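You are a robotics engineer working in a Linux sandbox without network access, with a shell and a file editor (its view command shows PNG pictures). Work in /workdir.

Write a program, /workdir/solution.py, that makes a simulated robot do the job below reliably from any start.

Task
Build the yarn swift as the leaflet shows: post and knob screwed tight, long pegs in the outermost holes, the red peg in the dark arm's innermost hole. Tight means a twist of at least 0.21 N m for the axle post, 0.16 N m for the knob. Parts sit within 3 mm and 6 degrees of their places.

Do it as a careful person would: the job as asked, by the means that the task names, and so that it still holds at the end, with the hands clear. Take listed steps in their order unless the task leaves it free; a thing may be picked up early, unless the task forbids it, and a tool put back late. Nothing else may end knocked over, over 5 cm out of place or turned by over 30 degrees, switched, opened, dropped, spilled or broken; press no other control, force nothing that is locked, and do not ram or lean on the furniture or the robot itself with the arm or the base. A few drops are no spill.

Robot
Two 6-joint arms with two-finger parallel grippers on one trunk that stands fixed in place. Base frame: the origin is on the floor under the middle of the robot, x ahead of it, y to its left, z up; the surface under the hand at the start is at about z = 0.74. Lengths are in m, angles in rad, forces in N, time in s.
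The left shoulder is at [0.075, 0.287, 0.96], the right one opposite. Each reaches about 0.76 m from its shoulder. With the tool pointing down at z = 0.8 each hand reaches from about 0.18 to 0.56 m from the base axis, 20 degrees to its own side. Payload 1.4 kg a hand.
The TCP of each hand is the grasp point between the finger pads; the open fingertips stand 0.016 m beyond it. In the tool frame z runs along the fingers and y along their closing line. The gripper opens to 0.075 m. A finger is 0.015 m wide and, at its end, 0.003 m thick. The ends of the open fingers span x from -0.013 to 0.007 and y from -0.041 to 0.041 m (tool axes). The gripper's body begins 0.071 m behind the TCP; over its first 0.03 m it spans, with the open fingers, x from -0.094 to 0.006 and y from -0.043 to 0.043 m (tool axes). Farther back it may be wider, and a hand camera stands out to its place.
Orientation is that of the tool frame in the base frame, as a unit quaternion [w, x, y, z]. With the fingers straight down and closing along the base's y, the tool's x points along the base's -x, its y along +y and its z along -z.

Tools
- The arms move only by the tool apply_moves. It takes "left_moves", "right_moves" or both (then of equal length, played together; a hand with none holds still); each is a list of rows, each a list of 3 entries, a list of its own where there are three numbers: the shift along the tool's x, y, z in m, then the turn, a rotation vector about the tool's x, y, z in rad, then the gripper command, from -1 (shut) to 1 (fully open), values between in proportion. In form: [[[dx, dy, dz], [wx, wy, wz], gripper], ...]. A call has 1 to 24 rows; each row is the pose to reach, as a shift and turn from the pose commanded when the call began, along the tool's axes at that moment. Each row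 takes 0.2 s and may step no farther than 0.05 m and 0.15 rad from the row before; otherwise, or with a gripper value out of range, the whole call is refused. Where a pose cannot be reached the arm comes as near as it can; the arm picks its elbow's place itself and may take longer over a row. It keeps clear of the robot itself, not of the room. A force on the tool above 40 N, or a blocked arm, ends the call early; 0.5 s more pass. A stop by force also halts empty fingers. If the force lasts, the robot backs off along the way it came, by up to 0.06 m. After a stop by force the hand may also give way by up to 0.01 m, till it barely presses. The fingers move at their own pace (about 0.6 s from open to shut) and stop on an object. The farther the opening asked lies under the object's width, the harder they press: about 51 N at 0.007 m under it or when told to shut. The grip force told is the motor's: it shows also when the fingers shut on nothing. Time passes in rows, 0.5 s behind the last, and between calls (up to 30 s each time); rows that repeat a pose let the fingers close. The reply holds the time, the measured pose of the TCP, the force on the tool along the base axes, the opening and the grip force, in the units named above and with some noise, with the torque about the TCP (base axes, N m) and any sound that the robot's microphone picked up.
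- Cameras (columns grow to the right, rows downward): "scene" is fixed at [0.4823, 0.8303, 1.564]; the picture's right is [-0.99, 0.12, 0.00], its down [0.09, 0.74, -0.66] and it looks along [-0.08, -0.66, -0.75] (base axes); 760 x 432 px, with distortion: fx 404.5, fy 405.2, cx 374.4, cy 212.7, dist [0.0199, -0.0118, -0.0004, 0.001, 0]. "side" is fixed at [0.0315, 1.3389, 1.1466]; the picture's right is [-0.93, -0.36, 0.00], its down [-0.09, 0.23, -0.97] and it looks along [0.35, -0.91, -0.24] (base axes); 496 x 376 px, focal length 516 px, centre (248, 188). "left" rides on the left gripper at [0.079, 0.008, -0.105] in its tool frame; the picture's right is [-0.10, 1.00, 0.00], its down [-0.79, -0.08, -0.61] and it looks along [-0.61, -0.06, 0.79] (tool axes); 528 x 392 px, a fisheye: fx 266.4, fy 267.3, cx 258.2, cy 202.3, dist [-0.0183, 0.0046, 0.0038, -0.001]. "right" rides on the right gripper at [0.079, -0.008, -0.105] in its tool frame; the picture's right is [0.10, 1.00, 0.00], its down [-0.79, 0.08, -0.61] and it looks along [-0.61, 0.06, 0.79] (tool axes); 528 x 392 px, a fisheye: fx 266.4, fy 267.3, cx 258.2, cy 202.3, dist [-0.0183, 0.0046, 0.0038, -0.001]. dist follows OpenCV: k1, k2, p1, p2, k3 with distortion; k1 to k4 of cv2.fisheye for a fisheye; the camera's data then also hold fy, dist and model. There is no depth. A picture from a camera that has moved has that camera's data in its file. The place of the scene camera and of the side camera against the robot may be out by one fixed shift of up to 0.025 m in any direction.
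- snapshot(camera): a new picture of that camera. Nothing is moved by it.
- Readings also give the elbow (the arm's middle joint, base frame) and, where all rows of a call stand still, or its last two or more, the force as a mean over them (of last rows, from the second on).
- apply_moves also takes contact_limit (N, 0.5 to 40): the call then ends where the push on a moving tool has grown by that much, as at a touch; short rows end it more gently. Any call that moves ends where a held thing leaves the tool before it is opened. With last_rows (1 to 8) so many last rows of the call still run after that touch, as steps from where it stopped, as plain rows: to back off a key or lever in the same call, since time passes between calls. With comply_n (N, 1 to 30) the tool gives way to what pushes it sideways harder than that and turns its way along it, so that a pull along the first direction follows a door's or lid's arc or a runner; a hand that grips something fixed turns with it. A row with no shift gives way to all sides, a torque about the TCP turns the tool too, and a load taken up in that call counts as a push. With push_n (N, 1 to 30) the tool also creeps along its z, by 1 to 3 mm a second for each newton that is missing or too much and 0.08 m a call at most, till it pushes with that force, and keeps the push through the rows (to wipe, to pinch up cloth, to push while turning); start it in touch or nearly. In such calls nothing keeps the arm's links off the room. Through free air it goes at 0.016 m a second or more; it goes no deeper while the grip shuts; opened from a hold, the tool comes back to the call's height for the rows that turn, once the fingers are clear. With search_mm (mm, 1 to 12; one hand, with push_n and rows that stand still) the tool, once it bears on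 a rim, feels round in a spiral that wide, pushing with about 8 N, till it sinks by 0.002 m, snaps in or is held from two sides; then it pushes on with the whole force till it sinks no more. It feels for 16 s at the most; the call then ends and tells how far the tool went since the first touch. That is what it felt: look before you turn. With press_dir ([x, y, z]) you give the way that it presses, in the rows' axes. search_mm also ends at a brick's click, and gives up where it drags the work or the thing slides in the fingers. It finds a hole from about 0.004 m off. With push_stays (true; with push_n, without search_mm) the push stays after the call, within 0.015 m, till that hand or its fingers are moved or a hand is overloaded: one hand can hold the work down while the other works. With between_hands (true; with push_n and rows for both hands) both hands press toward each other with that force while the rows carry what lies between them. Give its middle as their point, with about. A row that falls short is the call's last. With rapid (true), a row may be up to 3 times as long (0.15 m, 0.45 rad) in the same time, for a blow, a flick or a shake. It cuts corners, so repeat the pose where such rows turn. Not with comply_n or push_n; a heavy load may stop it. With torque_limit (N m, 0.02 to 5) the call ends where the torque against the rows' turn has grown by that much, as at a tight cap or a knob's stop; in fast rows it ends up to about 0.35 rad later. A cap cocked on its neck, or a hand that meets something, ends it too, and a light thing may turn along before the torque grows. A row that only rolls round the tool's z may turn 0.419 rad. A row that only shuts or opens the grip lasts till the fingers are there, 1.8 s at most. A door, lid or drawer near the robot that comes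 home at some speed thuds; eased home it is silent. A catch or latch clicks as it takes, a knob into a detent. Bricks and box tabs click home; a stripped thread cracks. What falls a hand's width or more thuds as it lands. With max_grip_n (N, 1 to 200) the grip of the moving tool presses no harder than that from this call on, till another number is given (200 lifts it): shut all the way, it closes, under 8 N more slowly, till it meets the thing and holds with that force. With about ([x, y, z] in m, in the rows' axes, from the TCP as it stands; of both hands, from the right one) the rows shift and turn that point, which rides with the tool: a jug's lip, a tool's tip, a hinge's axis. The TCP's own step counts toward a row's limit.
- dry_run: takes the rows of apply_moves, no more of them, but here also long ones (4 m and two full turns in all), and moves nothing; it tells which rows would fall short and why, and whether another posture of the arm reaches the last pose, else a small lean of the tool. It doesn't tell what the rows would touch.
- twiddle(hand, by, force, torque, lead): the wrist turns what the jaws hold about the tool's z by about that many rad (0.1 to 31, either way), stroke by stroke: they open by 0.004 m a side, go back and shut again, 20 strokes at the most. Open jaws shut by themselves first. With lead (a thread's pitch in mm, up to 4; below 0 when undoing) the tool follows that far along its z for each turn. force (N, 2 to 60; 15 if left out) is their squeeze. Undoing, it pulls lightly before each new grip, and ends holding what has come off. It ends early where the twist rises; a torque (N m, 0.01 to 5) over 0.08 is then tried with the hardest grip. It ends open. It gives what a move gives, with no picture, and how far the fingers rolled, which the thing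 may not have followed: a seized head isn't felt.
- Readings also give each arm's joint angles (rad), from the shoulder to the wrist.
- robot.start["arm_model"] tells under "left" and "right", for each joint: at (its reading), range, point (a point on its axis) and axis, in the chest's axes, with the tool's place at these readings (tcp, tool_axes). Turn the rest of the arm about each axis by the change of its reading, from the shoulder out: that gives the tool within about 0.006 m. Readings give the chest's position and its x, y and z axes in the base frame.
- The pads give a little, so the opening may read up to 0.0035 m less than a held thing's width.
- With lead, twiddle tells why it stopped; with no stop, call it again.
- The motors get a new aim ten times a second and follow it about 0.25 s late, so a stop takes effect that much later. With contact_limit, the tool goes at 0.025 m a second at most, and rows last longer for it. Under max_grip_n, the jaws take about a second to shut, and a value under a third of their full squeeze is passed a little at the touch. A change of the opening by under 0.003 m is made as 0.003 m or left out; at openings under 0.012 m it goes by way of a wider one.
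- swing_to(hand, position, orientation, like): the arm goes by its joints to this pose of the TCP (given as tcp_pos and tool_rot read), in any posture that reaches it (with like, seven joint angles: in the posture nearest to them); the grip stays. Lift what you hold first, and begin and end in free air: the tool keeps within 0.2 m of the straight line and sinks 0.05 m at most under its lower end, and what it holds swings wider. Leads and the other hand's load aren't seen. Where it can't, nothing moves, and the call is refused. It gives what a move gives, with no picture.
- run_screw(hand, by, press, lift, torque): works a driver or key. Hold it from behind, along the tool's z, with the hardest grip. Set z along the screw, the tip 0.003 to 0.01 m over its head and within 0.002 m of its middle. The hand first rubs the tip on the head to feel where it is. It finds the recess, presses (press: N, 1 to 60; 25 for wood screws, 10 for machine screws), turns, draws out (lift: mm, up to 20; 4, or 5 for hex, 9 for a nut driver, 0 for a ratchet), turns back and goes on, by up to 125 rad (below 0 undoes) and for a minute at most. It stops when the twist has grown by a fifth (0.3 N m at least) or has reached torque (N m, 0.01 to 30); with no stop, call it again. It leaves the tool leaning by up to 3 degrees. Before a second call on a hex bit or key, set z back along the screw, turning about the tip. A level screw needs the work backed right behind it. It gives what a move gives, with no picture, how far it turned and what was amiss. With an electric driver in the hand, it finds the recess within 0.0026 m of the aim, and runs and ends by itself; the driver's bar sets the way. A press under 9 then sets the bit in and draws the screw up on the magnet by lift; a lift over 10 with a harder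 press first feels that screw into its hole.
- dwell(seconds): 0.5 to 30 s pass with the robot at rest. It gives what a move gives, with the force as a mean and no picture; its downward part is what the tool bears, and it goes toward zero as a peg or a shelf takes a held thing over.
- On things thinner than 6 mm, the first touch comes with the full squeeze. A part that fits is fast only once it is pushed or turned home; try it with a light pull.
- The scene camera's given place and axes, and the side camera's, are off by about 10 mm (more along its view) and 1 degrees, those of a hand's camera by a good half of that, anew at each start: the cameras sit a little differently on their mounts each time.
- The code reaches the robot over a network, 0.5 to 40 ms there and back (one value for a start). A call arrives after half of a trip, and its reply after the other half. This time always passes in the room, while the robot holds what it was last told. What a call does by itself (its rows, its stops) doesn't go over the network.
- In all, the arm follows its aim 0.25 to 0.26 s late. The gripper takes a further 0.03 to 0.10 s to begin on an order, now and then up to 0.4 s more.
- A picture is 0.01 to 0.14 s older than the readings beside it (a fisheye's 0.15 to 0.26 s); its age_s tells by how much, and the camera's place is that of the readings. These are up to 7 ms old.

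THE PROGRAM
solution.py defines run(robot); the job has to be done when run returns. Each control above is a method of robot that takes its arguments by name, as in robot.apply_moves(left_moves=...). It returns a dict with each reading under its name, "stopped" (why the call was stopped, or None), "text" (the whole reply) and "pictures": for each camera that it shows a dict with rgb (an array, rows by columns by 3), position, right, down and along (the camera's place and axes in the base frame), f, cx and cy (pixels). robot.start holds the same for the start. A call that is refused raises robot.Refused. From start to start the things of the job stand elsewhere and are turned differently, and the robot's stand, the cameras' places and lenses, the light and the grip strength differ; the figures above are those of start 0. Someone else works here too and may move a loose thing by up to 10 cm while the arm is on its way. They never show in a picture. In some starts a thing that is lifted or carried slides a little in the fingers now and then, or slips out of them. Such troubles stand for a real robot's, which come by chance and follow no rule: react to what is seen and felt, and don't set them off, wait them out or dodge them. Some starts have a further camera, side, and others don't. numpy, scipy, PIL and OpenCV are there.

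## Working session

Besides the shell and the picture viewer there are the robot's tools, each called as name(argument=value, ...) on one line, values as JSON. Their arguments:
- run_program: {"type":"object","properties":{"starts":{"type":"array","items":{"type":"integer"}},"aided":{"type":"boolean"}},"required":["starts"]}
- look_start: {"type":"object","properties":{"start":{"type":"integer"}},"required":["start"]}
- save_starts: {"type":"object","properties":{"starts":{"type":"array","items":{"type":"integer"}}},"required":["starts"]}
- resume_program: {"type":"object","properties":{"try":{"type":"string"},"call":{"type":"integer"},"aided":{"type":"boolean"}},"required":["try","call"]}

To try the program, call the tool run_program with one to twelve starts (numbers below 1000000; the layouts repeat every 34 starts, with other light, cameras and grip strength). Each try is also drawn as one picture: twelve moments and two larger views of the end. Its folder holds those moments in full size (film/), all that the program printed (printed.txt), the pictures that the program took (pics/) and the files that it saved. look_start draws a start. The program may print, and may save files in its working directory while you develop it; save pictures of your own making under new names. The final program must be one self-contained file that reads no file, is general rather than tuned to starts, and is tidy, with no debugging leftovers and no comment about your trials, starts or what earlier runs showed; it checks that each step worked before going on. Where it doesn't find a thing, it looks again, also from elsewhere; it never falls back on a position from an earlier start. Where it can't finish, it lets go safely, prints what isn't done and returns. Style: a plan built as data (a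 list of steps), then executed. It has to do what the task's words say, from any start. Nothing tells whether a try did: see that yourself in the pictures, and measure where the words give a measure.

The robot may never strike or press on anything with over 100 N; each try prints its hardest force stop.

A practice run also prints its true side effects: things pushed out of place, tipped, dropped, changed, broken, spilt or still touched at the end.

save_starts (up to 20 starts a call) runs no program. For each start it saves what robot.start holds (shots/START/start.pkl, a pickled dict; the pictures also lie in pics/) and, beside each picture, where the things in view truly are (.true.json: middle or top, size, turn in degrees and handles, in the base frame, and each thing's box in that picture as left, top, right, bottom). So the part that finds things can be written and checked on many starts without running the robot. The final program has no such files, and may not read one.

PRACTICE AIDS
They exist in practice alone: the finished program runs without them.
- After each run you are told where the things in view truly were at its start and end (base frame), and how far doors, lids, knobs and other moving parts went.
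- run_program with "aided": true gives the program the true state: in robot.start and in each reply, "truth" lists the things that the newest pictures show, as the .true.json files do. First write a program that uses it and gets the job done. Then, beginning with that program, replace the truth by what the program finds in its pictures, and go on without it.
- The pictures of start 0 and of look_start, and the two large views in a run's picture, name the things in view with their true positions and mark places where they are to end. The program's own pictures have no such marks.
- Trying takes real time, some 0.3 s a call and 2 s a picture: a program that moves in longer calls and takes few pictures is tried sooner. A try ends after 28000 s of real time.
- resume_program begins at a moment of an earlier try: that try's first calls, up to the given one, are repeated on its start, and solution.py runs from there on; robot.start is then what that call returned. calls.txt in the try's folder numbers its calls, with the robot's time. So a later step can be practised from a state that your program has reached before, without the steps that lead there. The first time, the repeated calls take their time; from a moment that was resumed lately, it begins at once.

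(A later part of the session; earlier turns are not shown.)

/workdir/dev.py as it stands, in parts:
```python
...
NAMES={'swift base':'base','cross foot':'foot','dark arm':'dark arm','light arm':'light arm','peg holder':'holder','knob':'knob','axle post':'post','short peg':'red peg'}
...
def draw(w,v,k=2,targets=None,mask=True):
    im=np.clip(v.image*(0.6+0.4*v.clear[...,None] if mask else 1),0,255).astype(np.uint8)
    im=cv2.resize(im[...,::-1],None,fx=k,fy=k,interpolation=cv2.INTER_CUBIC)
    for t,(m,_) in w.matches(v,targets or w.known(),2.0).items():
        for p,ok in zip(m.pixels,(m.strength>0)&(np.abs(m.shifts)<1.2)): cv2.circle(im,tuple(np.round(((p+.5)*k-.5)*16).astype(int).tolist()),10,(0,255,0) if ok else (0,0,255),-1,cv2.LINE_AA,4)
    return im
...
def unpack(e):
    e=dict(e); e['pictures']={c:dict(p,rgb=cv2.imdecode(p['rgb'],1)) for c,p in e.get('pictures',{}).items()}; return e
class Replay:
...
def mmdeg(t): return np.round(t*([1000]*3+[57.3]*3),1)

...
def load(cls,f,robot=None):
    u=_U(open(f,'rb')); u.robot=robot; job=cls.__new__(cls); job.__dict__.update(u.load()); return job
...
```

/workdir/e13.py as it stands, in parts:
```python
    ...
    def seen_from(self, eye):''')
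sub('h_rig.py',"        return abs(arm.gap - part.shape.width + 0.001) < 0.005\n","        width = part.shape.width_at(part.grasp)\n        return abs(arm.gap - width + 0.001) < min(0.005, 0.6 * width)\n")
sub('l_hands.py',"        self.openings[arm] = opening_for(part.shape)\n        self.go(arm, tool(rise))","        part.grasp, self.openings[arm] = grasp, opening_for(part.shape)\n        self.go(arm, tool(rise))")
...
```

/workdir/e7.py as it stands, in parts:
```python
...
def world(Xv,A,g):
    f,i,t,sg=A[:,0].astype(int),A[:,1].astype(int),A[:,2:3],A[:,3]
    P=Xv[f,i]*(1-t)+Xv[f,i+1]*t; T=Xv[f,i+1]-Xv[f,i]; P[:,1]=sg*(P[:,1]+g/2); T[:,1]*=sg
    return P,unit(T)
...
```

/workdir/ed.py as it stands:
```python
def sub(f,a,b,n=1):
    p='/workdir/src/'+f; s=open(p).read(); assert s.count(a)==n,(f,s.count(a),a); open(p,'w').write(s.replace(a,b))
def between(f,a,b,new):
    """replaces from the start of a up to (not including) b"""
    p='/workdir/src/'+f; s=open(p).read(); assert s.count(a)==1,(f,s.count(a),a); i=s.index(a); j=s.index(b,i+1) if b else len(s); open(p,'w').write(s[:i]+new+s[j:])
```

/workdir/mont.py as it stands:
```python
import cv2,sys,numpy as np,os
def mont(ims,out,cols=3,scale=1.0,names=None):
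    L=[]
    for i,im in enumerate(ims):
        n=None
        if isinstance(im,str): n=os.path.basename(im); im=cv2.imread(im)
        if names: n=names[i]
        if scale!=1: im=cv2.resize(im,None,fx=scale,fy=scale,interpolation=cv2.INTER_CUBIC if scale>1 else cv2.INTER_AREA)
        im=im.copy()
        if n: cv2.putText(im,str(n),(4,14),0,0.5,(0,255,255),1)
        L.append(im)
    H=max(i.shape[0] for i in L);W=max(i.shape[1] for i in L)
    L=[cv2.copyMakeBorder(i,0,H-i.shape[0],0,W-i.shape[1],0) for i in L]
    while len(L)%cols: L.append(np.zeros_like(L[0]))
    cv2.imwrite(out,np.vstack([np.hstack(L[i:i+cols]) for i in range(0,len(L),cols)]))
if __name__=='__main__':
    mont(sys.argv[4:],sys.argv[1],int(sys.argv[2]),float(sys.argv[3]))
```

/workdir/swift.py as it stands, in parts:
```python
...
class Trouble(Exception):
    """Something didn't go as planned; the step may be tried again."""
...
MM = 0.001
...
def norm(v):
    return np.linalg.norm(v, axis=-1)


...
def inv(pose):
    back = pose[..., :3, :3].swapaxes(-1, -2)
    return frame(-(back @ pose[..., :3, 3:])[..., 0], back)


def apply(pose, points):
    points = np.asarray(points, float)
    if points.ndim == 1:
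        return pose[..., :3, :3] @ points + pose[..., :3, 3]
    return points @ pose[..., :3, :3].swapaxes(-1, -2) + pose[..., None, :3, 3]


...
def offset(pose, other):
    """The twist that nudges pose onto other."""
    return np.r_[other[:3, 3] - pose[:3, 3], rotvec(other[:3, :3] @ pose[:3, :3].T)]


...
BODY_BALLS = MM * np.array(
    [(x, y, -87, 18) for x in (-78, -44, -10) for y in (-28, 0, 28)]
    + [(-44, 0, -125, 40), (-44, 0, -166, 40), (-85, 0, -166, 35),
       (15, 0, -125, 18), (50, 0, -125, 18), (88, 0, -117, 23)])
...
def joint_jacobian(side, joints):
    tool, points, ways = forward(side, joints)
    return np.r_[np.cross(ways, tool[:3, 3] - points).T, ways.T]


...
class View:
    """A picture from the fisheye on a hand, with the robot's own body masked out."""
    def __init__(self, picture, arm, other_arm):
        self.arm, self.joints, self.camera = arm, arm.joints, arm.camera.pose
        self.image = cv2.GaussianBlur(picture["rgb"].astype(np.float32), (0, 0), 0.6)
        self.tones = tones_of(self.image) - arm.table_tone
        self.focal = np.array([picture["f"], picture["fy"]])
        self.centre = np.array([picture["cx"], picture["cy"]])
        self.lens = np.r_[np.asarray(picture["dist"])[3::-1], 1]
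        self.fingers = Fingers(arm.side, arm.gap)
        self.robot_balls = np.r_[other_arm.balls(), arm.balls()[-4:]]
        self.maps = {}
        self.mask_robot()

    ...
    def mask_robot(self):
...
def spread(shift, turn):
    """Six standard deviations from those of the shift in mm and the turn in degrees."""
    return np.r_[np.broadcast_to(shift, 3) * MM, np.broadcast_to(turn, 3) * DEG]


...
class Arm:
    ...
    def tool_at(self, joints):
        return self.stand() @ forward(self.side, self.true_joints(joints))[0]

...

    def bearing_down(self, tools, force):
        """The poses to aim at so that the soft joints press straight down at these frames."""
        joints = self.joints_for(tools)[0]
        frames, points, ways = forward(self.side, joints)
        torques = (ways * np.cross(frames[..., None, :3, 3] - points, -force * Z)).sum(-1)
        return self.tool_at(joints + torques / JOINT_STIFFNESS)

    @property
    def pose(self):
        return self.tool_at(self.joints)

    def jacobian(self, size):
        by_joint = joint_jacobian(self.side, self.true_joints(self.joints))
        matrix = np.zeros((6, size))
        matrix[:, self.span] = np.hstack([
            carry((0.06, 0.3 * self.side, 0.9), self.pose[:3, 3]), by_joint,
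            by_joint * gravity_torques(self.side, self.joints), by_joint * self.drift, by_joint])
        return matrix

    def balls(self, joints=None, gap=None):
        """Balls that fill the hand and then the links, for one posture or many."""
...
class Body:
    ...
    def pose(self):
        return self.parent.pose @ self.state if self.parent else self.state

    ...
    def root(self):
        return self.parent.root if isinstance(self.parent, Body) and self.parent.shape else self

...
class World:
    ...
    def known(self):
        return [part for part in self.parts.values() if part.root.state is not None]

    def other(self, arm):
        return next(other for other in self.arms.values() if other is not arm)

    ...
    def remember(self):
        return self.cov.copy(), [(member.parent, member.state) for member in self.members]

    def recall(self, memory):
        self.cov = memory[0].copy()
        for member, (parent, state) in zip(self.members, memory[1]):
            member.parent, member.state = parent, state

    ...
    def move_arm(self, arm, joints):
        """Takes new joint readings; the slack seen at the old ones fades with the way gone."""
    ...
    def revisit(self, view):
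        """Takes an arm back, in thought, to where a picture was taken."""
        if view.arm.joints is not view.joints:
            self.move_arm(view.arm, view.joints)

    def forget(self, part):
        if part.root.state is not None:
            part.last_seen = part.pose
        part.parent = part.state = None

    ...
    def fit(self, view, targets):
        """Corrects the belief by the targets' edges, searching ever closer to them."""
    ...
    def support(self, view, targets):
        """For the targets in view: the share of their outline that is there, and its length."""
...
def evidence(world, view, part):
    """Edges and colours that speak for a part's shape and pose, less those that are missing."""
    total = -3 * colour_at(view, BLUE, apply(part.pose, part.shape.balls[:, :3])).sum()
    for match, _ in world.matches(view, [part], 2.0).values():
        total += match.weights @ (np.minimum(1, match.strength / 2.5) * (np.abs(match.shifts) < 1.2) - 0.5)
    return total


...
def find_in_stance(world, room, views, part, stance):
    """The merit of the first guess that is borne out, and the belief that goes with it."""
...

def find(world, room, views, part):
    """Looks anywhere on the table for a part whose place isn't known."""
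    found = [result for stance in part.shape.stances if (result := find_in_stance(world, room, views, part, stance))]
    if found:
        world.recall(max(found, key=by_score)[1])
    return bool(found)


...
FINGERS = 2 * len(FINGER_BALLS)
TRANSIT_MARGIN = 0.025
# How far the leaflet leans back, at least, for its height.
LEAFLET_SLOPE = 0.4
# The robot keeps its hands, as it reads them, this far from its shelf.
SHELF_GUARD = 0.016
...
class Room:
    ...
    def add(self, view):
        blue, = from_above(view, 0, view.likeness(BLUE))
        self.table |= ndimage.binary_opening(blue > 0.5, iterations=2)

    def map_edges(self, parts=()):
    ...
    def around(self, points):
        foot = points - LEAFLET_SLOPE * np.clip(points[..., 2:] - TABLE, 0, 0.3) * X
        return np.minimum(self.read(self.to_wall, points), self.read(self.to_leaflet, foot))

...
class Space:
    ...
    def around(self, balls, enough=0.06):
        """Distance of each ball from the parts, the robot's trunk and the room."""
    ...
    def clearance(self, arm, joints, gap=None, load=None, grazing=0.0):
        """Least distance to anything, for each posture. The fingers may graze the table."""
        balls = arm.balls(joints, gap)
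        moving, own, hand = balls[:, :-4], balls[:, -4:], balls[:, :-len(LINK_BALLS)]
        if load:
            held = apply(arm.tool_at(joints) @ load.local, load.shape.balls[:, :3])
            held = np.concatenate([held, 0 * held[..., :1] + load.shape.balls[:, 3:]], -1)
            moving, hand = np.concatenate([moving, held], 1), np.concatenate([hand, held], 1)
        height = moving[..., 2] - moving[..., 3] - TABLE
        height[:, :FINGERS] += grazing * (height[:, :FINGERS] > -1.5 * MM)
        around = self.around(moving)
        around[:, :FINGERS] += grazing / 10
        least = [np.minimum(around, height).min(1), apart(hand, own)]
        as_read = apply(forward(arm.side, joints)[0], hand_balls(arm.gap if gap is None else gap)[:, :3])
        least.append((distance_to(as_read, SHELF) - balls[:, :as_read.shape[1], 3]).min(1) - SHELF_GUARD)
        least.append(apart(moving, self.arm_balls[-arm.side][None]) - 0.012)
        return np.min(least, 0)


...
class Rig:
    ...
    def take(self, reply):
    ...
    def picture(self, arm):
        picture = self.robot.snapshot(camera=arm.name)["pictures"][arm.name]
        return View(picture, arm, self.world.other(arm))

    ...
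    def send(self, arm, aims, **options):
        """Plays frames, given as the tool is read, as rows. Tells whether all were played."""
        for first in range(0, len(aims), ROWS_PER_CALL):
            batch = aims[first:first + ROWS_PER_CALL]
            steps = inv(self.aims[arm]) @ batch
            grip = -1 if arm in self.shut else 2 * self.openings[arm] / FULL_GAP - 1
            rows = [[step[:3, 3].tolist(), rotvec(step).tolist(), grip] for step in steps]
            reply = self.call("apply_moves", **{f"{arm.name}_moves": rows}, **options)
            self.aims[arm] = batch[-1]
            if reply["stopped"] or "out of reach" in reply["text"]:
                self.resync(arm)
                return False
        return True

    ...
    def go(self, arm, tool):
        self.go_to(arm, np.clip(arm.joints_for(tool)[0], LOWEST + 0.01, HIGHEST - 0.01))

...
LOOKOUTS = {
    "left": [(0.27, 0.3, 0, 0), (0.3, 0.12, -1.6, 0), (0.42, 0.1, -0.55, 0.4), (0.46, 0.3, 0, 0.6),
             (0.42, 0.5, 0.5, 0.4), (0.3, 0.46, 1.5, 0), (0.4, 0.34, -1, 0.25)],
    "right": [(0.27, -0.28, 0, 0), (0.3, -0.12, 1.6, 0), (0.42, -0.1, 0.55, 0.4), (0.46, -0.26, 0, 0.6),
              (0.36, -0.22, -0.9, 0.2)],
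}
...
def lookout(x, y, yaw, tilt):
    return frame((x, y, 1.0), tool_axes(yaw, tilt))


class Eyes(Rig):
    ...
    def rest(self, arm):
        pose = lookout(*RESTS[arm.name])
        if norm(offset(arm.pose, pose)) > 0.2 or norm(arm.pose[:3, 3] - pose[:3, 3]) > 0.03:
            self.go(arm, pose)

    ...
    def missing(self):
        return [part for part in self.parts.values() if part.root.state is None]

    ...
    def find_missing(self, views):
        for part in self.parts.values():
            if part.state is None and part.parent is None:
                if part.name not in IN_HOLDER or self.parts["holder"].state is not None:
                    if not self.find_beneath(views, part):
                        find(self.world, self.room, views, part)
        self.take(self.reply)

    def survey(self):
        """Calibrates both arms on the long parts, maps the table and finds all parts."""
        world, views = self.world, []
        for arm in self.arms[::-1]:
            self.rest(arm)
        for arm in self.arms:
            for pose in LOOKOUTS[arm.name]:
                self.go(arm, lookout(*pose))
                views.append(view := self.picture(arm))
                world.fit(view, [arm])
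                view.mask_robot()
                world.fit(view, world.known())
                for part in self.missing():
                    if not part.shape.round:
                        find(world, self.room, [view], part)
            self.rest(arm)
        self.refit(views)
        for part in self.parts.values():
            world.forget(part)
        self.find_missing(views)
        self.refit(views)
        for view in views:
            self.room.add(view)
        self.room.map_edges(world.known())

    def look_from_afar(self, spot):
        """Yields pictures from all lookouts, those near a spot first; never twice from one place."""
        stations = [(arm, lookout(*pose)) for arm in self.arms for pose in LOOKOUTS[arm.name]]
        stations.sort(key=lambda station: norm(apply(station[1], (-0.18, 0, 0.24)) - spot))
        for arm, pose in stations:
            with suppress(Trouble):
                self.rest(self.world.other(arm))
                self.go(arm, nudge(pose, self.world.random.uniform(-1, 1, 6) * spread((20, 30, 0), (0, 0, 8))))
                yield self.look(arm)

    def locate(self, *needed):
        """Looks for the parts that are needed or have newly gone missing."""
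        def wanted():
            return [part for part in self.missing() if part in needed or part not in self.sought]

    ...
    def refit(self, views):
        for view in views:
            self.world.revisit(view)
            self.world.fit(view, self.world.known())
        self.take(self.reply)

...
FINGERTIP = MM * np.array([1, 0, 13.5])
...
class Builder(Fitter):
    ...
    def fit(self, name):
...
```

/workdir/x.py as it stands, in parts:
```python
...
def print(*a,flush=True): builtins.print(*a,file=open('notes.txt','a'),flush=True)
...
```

View /workdir/v/a.png

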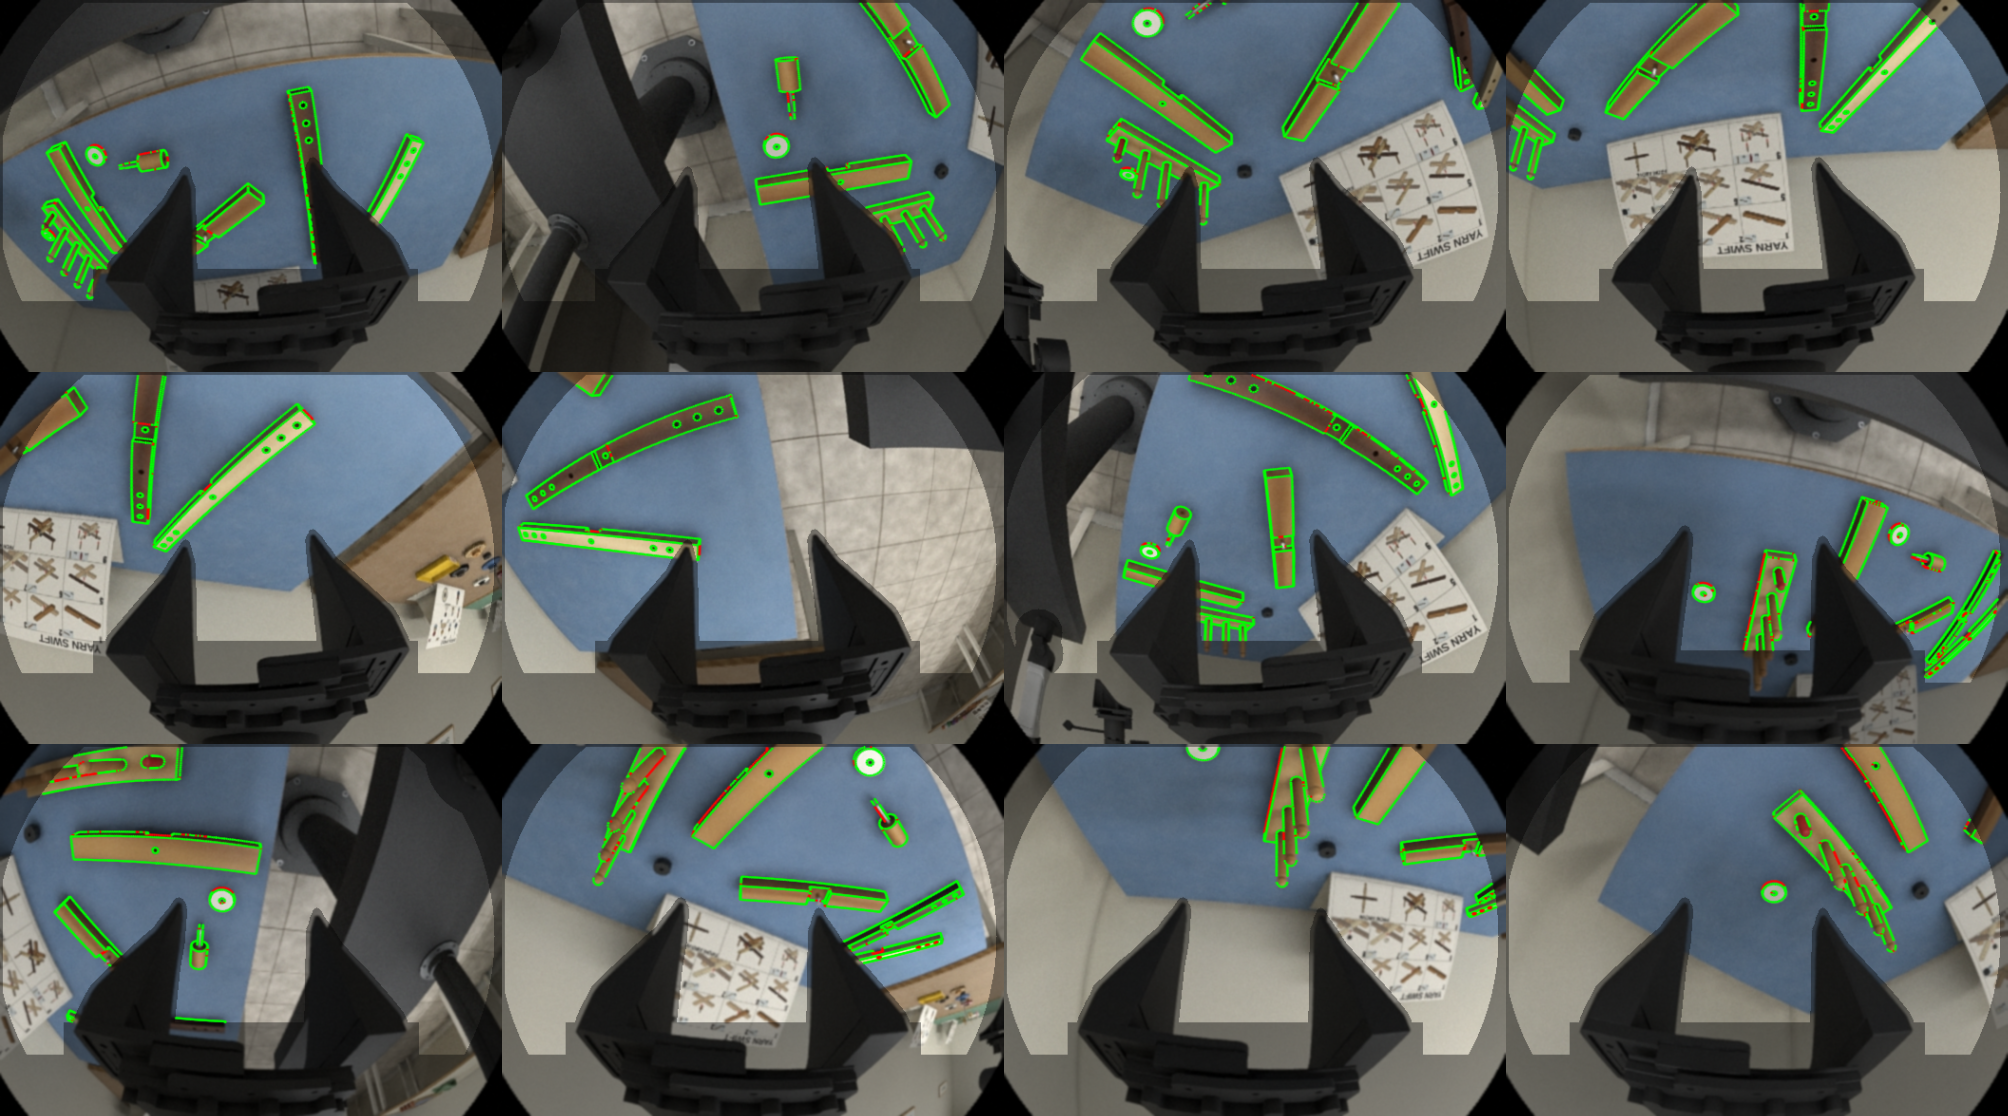

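```bash
cd /workdir && sed -n 1,22p src/c_shapes.py; cat > t15.py <<'EOF'
from dev import *
for run,n,s in(('032_start5',34,'s2'),('032_start5',47,'s2'),('027_start5',35,'s2')):
    j=load(Builder,f'runs/{run}/{s}.pkl'); L=pickle.load(open(f'runs/{run}/log.pkl','rb')); a=j.world.arms['right']; p=j.parts['red peg']
    for k in (n-3,n-2,n-1,n):
        j.take(L[k][2]); b=a.balls(); top=apply(p.pose,(0,0,.0595)); d=norm(b[:,:3]-top)-b[:,3]-.0075
        print(run,k,'clear',round(d.min()*1000,1),'ball',d.argmin(),'head in tool',apply(inv(a.pose),top)*1000,[t['tilt'] for t in L[k][2]['truth'] if t['name']=='short peg'],L[k][2]['right_contact_force'])
EOF
python3 t15.py; for d in runs/0*; do [ -f $d/log.pkl ] && [ -f $d/s1.pkl ] && echo -n "$(basename $d) "; done
```

```text
# ---------------------------------------------------------------- the parts' shapes

EDGE_SPACING = 3 * MM
# Colours against the table's: log blue/red, log green/red and log brightness.
Colour = namedtuple("Colour", "mean spread")
WOOD = Colour((-1.03, -0.44, -0.02), (0.13, 0.08, 0.45))
WALNUT = Colour((-0.8, -0.44, -0.45), (0.13, 0.08, 0.3))
BEECH = Colour((-0.89, -0.38, 0.15), (0.12, 0.07, 0.4))
MAPLE = Colour((-0.69, -0.28, 0.42), (0.1, 0.06, 0.35))
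WHITE = Colour((-0.42, -0.19, 0.55), (0.1, 0.07, 0.3))
BLACK = Colour((-0.37, -0.18, -0.8), (0.14, 0.1, 0.4))
RED = Colour((-1.55, -1.28, -0.65), (0.35, 0.3, 0.5))
BLUE = Colour((0, 0, -0.1), (0.12, 0.08, 0.5))
LYING = spins(1, PI / 2)
# A way to rest on the table: the pose over the middle of the footprint, the footprint's length
# (0 for a round one) and width, and two heights between which the part fills it.
Stance = namedtuple("Stance", "pose length width heights")


class Shape:
032_start5 31 clear 24.0 ball 40 head in tool [-25.702  65.541 -58.769] [0] [0.0, -0.2, -0.2]
032_start5 32 clear 24.1 ball 40 head in tool [-26.134  65.428 -58.777] [0] [0.8, -0.1, 0.3]
032_start5 33 clear 5.2 ball 40 head in tool [-21.019  43.04  -62.65 ] [7] [-1.8, -0.4, 8.6]
032_start5 34 clear 5.5 ball 40 head in tool [-21.78   43.149 -62.702] [7] [-3.9, -0.2, 8.1]
032_start5 44 clear 24.6 ball 40 head in tool [-25.099  65.786 -57.774] [0] [0.6, 0.1, 0.6]
032_start5 45 clear 23.7 ball 40 head in tool [-24.99   65.863 -59.422] [0] [-0.9, 0.0, -0.7]
032_start5 46 clear 3.8 ball 40 head in tool [-21.095  44.465 -65.42 ] [7] [-5.6, -1.4, 7.4]
032_start5 47 clear 3.8 ball 40 head in tool [-21.095  44.465 -65.42 ] [7] [-4.8, -0.3, 7.8]
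027_start5 32 clear 24.3 ball 40 head in tool [-25.011  66.012 -58.531] [0] [-0.3, 0.5, -0.2]
027_start5 33 clear 23.3 ball 40 head in tool [-25.201  66.319 -60.937] [0] [-0.1, -0.2, 1.1]
027_start5 34 clear 5.2 ball 40 head in tool [-21.219  42.381 -62.245] [7] [-4.3, -0.5, 9.3]
027_start5 35 clear 5.2 ball 40 head in tool [-21.169  42.4   -62.261] [7] [-2.8, -2.0, 8.5]
023_start4 024_start1 024_start14 024_start16 024_start2 024_start21 024_start27 024_start28 024_start3 024_start5 024_start6 024_start8 024_start9 027_start14 027_start16 027_start2 027_start21 027_start24 027_start27 027_start28 027_start5 027_start6 027_start9 032_start10 032_start12 032_start13 032_start15 032_start17 032_start19 032_start20 032_start22 032_start36 032_start40 032_start43 032_start5 
```

```bash
cd /workdir && cat > t15.py <<'EOF'
from dev import *
run='032_start5'; j=load(Builder,f'runs/{run}/s2.pkl'); L=pickle.load(open(f'runs/{run}/log.pkl','rb')); a=j.world.arms['right']
for k in (31,32,33,34,35):
    j.take(L[k][2]); print(k,a.pose[:3,3],a.pose[:3,2],a.joints,[t['centre'] for t in L[k][2]['truth'] if t['name']=='glide washer'],apply(a.pose,FINGERTIP))
    r=L[k][1]['right_moves']; print('   ',len(r),np.round(a.pose[:3,:3]@r[-1][0],4),np.round(a.pose[:3,:3]@r[-1][1],3),[l[:200] for l in L[k][2]['text'].split('\n') if not l.startswith(('left','right_','chest','time','truth'))])
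j.take(L[32][2]); print(mmdeg(offset(a.pose,a.bearing_down(a.pose,7))))
EOF
python3 t15.py
```

```text
31 [ 0.214 -0.235  0.786] [-0.46  -0.191 -0.867] [0.208 0.478 2.257 0.925 1.627 1.372] [[0.596, 0.015, 0.744], [0.213, -0.238, 0.744]] [ 0.207 -0.237  0.775]
    6 [-0.003 -0.001 -0.018] [-0.002  0.002  0.004] ["right joints allow a turn about the tool's z of: [0.524, -3.665]"]
32 [ 0.214 -0.235  0.786] [-0.459 -0.192 -0.867] [0.211 0.478 2.257 0.925 1.627 1.377] [[0.596, 0.015, 0.744], [0.213, -0.238, 0.744]] [ 0.207 -0.237  0.774]
    3 [0. 0. 0.] [0. 0. 0.] ["right joints allow a turn about the tool's z of: [0.524, -3.665]"]
33 [ 0.235 -0.233  0.766] [-0.38  -0.193 -0.904] [0.211 0.52  2.248 0.805 1.646 1.379] [[0.596, 0.015, 0.744], [0.213, -0.238, 0.744]] [ 0.229 -0.235  0.753]
    19 [ 0.022 -0.002 -0.034] [-0.014 -0.09  -0.   ] ["right joints allow a turn about the tool's z of: [0.524, -3.665]", 'the right forearm leant on something, up to 11 N']
34 [ 0.235 -0.233  0.766] [-0.38  -0.196 -0.904] [0.215 0.52  2.248 0.806 1.646 1.379] [[0.596, 0.015, 0.744], [0.213, -0.238, 0.744]] [ 0.229 -0.235  0.753]
    3 [0. 0. 0.] [0. 0. 0.] ["right joints allow a turn about the tool's z of: [0.524, -3.665]", 'the right forearm leant on something, up to 10 N']
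35 [ 0.26  -0.305  0.756] [-0.447 -0.175 -0.877] [-0.07   0.648  2.105  0.853  1.744  1.131] [[0.596, 0.015, 0.744], [0.213, -0.238, 0.744]] [ 0.253 -0.307  0.745]
    23 [ 0.043 -0.081 -0.003] [-0.009 -0.002 -0.007] ["right joints allow a turn about the tool's z of: [0.873, -3.316]", 'the right forearm leant on something, up to 15 N']
[ 18.3   0.3 -14.6  -0.5  -5.1  -0.3]
```

```bash
cd /workdir && cat > t16.py <<'EOF'
import pickle,glob,re,sys,collections
for d in sorted(sum([glob.glob('runs/'+a) for a in sys.argv[1:]],[])):
    L=pickle.load(open(d+'/log.pkl','rb')); out=[]
    for i,(n,k,e) in enumerate(L[1:],1):
        for l in e.get('text',e.get('refused','')).split('\n'):
            if l and not l.startswith(('left_','right_','chest','time','truth','left joints','right joints','picture','stopped')) and n!='snapshot': out.append((i,l[:90]))
    print(d,len(out),out[:5])
EOF
python3 t16.py '027_*' '032_*' | cut -c1-520
```

```text
runs/027_start14 0 []
runs/027_start16 0 []
runs/027_start2 6 [(70, "right hand out of reach, approached as far as the arm can: row 9 (row 9: the arm can't tak"), (77, 'right hand out of reach, approached as far as the arm can: row 7 (row 7: joint 4 at its en'), (80, 'right hand out of reach, approached as far as the arm can: row 4 (row 4: joint 4 at its en'), (83, 'right hand out of reach, approached as far as the arm can: row 4 (row 4: joint 4 at its en'), (86, 'right hand out of reach, approached as far as the arm can: row 3 (row 3: joint 4 at its en')]
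runs/027_start21 0 []
runs/027_start24 1 [(457, 'left hand out of reach, approached as far as the arm can: row 6 (row 6: the arm would meet')]
runs/027_start27 0 []
runs/027_start28 0 []
runs/027_start5 3 [(34, 'the right forearm leant on something, up to 13 N'), (35, 'the right forearm leant on something, up to 11 N'), (36, 'the right forearm leant on something, up to 15 N')]
runs/027_start6 0 []
runs/027_start9 0 []
runs/032_start10 0 []
runs/032_start12 0 []
runs/032_start13 0 []
runs/032_start15 1 [(660, 'heard: thud')]
runs/032_start17 0 []
runs/032_start19 0 []
runs/032_start20 22 [(606, 'heard: thud'), (606, 'stops so far: 1, the hardest at 54 N'), (607, 'stops so far: 1, the hardest at 54 N'), (608, 'stops so far: 1, the hardest at 54 N'), (610, 'stops so far: 1, the hardest at 54 N')]
runs/032_start22 0 []
runs/032_start36 0 []
runs/032_start40 0 []
runs/032_start43 0 []
runs/032_start5 6 [(33, 'the right forearm leant on something, up to 11 N'), (34, 'the right forearm leant on something, up to 10 N'), (35, 'the right forearm leant on something, up to 15 N'), (46, 'the right forearm leant on something, up to 12 N'), (47, 'the right forearm leant on something, up to 12 N')]
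```

```bash
cd /workdir && grep -n "class Trouble" -A3 src/*.py && grep -n "find(" src/*.py && cat > e1.py <<'EOF'
from ed import *
sub('g_space.py',"""        around[:, :FINGERS] += grazing / 10
""","""        around[:, :FINGERS] += grazing / 10
        around[:, FINGERS:FINGERS + len(BODY_BALLS)] -= BODY_CORNERS
""")
sub('g_space.py',"""TRANSIT_MARGIN = 0.025
""","""TRANSIT_MARGIN = 0.025
# How far the corners of the gripper's body stand out of its balls.
BODY_CORNERS = 6 * MM
""")
sub('h_rig.py','''if reply["stopped"] or "out of reach" in reply["text"]:''','''if reply["stopped"] or "out of reach" in reply["text"] or "leant on" in reply["text"]:''')
sub('e_world.py',"""    def pose(self):
        return self.parent.pose @ self.state if self.parent else self.state
""","""    def pose(self):
        if self.state is None:
            raise Trouble(f"the {self.name} has moved")
        return self.parent.pose @ self.state if self.parent else self.state
""")
sub('e_world.py',"""    @property
    def pose(self):
        return self.tool_at(self.joints)
""",'''    def give_under(self, force):
        """How far a force shifts the tool beyond what the joints' readings tell."""
        slopes = joint_jacobian(self.side, self.joints)[:3]
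        return slopes @ (self.USUAL[2] * (force @ slopes))

    @property
    def pose(self):
        return self.tool_at(self.joints)
''')
sub('e_world.py',"""            self.move_arm(view.arm, view.joints)
""","""            self.move_arm(view.arm, view.joints)
            view.arm.drift = view.drift
        view.camera = view.arm.camera.pose
""")
sub('d_view.py',"self.arm, self.joints, self.camera = arm, arm.joints, arm.camera.pose","self.arm, self.joints, self.drift, self.camera = arm, arm.joints, arm.drift, arm.camera.pose")
between('f_find.py','def find(world, room, views, part):',None,'''def find(world, room, views, *parts):
    """Looks anywhere on the table for parts whose places aren't known, and takes the one that shows best."""
    found = [result for part in parts for stance in part.shape.stances
             if (result := find_in_stance(world, room, views, part, stance))]
    if found:
        world.recall(max(found, key=by_score)[1])
    return bool(found)


def agreement(world, views):
    """The share of all outlines that the pictures bear out."""
    shares = [(1, 20)]
    for view in views:
        world.revisit(view)
        shares += world.support(view, world.known()).values()
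    share, length = np.transpose(shares)
    return share @ length / length.sum()


def calibrate(world, room, views):
    """Takes pictures in one by one and finds the long parts; a picture that disagrees is put off."""
    bars = [part for part in world.parts.values() if not part.shape.round]
    for _ in range(3):
        views, waiting = [], views
        for view in waiting:
            world.revisit(view)
            before = world.remember()
            world.fit(view, world.known())
            if agreement(world, [view]) < 0.7:
                world.recall(before)
                views.append(view)
                continue
            while find(world, room, [view], *[bar for bar in bars if bar.state is None]):
                pass
''')
between('i_eyes.py','    def survey(self):','    def look_from_afar','''    def survey(self):
        """Takes pictures from all lookouts and makes sense of them."""
        views = []
        for arm in self.arms[::-1]:
            self.rest(arm)
        for arm in self.arms:
            for pose in LOOKOUTS[arm.name]:
                self.go(arm, lookout(*pose))
                views.append(view := self.picture(arm))
                self.world.fit(view, [arm])
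                view.mask_robot()
            self.rest(arm)
        self.take_in(views)

    def take_in(self, views):
        """Calibrates both arms, in ever other orders until the pictures agree; maps the table; finds all parts."""
        world, unknown, outcomes = self.world, self.world.remember(), []
        by_arm = [[view for view in views if view.arm is arm] for arm in self.arms]
        while len(outcomes) < 10 and all(score < 0.8 for score, _ in outcomes):
            world.recall(unknown)
            calibrate(world, self.room, sum(by_arm, []))
            self.refit(views)
            bars_missed = sum(not part.shape.round for part in self.missing())
            outcomes.append((min(agreement(world, own) for own in by_arm) - 0.1 * bars_missed, world.remember()))
            self.note("agreement", [round(agreement(world, own), 2) for own in by_arm], bars_missed)
            for own in by_arm:
                world.random.shuffle(own)
        world.recall(max(outcomes, key=by_score)[1])
        for view in views:
            world.revisit(view)
            self.room.add(view)
        self.room.map_edges(world.known())
        for part in self.parts.values():
            world.forget(part)
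        self.find_missing(views)
        self.refit(views)
        self.room.map_edges(world.known())

''')
EOF
python3 e1.py && python3 build.py && cat > sv.py <<'EOF'
"""offline survey on recorded pictures: sv.py [RUN[:seed]...]"""
from dev import *
import swift
class J(Builder):
    def note(s,*w): s.notes.append(w[1:])
def prep(run,seed=0):
    R=Replay('runs/'+run); j=J(R); j.notes=[]; views=[]; r=np.random.default_rng(seed)
    if seed:
        j.world.random=r
        for a in j.arms: st=a.state.copy(); st[1]+=r.normal(0,1,6)*spread(0,1.5)[3]*np.array([.2,.2,.2,1,1,1]); a.state=st
    for n,k,e in R.log[1:]:
        e=unpack(e)
        if n=='snapshot':
            a=j.world.arms[k['camera']]; v=View(e['pictures'][a.name],a,j.world.other(a)); j.world.fit(v,[a]); v.mask_robot(); views.append(v)
            if len(views)==12: break
        else: j.take(e)
    th={}
    for n,k,e in R.log[:32]:
        for t in e.get('truth') or []: th[(t['name'],tuple(np.round(t['centre'],2)))]=t
    return j,views,list(th.values())
def check(j,th):
    out=[]; worst=0
    for p in j.parts.values():
        if p.root.state is None: out.append('no '+p.name); continue
        c=apply(p.pose,(0,0,p.shape.height/2)); names=[k for k,v in NAMES.items() if v==p.name] or ['glide washer' if 'washer' in p.name else 'long peg']
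        d=min([norm(c[:2]-t['centre'][:2]) for t in th if t['name'] in names] or [0]); worst=max(worst,d)
        if d>.035: out.append(f'{p.name} off {d:.2f}')
    return round(worst*1000),out
def one(a,pic=False):
    run,_,seed=a.partition(':'); t=time.process_time(); j,views,th=prep(run,int(seed or 0)); j.take_in(views)
    print(a,f'{time.process_time()-t:.0f}s',[([float(x) for x in n[0]],n[1]) for n in j.notes],'final',[round(float(agreement(j.world,[v for v in views if v.arm is a])),2) for a in j.arms],*check(j,th),flush=True)
    if pic:
        ims=[]
        for v in views: j.world.revisit(v); ims.append(draw(j.world,v,1))
        mont(ims,'v/a.png',4,.95)
    return j,views,th
ALL=sorted(d.split('/')[1] for d in glob.glob('runs/0[23][247]_*/log.pkl') if d[5:8] in('024','027','032'))
if __name__=='__main__':
    if len(sys.argv)==2 and not sys.argv[1].isdigit(): one(sys.argv[1],True)
    else:
        from multiprocessing import Pool
        def f(s): one(s)
        Pool(2).map(f,[r+':'+sys.argv[1] for r in ALL] if len(sys.argv)==2 else sys.argv[1:] or ALL,1)
EOF
export OMP_NUM_THREADS=1; time python3 sv.py 032_start12 032_start43 032_start13 032_start5
```

```text
src/a_geom.py:18:class Trouble(Exception):
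src/a_geom.py-19-    """Something didn't go as planned; the step may be tried again."""
src/a_geom.py-20-
src/a_geom.py-21-
src/f_find.py:184:def find(world, room, views, part):
src/i_eyes.py:65:                        find(self.world, self.room, views, part)
src/i_eyes.py:82:                        find(world, self.room, [view], part)
src/i_eyes.py:199:            anew = verdict is False and mover.shape.round and find(world, self.room, [view], mover)
032_start43 21s [([0.96, 0.91], 0)] final [0.96, 0.91] 14 []
032_start12 22s [([0.85, 0.89], 0)] final [0.89, 0.9] 16 ['no light arm']
032_start5 22s [([0.97, 0.89], 0)] final [0.96, 0.9] 4 []
032_start13 102s [([0.47, 0.68], 0), ([0.3, 0.78], 0), ([0.46, 0.73], 2), ([0.65, 0.68], 1), ([0.95, 0.87], 0)] final [0.95, 0.87] 14 ['no knob']
real	2m3.869s
user	2m48.180s
sys	0m0.850s
```

```bash
cd /workdir && cat > t17.py <<'EOF'
from sv import *
run,_,seed=sys.argv[1].partition(':'); j,views,th=prep(run,int(seed or 0)); w=j.world
of=swift.find; oa=swift.agreement; seen=[]
def snap(v,txt):
    im=draw(w,v,1); cv2.putText(im,txt,(5,385),0,.6,(0,255,255),2); seen.append(im)
def f(world,room,vs,*parts):
    before={p for p in world.known()}; r=of(world,room,vs,*parts)
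    for p in set(world.known())-before:
        if p.parent is None:
            t=f'{views.index(vs[0])} {p.name} {evidence(world,vs[0],p):.0f} {np.round(world.support(vs[0],[p]).get(p,0),2)}'; print('   found',t,p.pose[:2,3],mmdeg(vs[0].arm.state[1])[3:]); snap(vs[0],t)
    return r
def a(world,vs):
    r=oa(world,vs)
    if len(vs)==1: print('view',views.index(vs[0]),round(r,2),{p.name[:7]:np.round(x,2).tolist() for p,x in world.support(vs[0],world.known()).items() if not p.shape.round}); r<.7 and snap(vs[0],f'{views.index(vs[0])} put off')
    return r
swift.find=f; swift.agreement=a
calibrate(w,j.room,views); mont(seen[:12],'v/a.png',4,.95)
EOF
export OMP_NUM_THREADS=1; python3 t17.py 032_start13 | head -24
```

```text
view 0 1.0 {}
   found 0 dark arm 81 [ 0.98 94.21] [0.501 0.367] [-0.6 -5.6 -0.2]
   found 0 light arm 30 [ 0.99 68.27] [0.599 0.516] [-1.8 -3.8 -1.5]
   found 0 base 40 [ 0.75 69.07] [0.583 0.151] [-1.1 -3.3 -1.8]
   found 0 holder 23 [ 0.72 56.12] [ 0.605 -0.27 ] [-1.2 -3.4 -1.8]
view 1 0.5 {'holder': [0.56, 36.38], 'base': [0.45, 100.57]}
view 2 0.55 {'holder': [0.3, 69.71], 'light a': [0.34, 6.26], 'dark ar': [1.0, 20.15], 'base': [0.69, 125.19]}
view 3 0.73 {'holder': [0.55, 29.83], 'light a': [0.99, 113.54], 'dark ar': [0.8, 89.4], 'base': [0.45, 121.42]}
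view 4 0.68 {'light a': [0.63, 155.05], 'dark ar': [0.83, 116.16], 'base': [0.36, 50.01]}
view 5 0.51 {'light a': [0.44, 130.02], 'dark ar': [0.46, 175.71], 'base': [1.0, 18.27]}
view 6 0.73 {'holder': [0.74, 34.09], 'light a': [0.9, 79.37], 'dark ar': [0.98, 175.19], 'base': [0.14, 102.26]}
view 7 0.68 {'holder': [0.23, 75.21], 'light a': [0.87, 69.61], 'dark ar': [0.9, 91.82], 'base': [0.95, 45.05]}
view 8 0.68 {'holder': [0.46, 40.75], 'light a': [0.48, 5.63], 'dark ar': [1.0, 16.84], 'base': [0.68, 66.57]}
view 9 0.52 {'holder': [0.43, 58.03], 'light a': [0.4, 67.3], 'dark ar': [0.81, 96.23], 'base': [0.38, 113.93]}
view 10 0.59 {'holder': [0.27, 51.17], 'light a': [0.73, 13.86], 'dark ar': [0.73, 7.82], 'base': [0.59, 54.78]}
view 11 0.95 {'holder': [0.99, 106.24]}
view 1 0.32 {'holder': [0.63, 36.36], 'base': [0.12, 101.65]}
view 2 0.3 {'holder': [0.24, 67.58], 'light a': [0.53, 5.62], 'dark ar': [0.5, 19.41], 'base': [0.21, 133.11]}
view 4 0.71 {'light a': [0.51, 155.18], 'dark ar': [0.91, 116.44], 'base': [0.73, 46.73]}
view 5 0.78 {'light a': [0.74, 129.56], 'dark ar': [0.75, 175.75], 'base': [1.0, 17.7]}
view 7 0.62 {'holder': [0.51, 70.32], 'light a': [0.7, 63.69], 'dark ar': [0.4, 83.24], 'base': [0.41, 55.51]}
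view 8 0.69 {'holder': [0.99, 77.19], 'base': [0.01, 53.86]}
view 9 0.54 {'holder': [0.97, 73.7], 'light a': [0.4, 68.71], 'dark ar': [0.13, 99.94], 'base': [0.31, 116.37]}
view 10 0.73 {'holder': [0.41, 54.42], 'light a': [0.88, 15.35], 'dark ar': [0.23, 9.86], 'base': [0.35, 56.6]}
```

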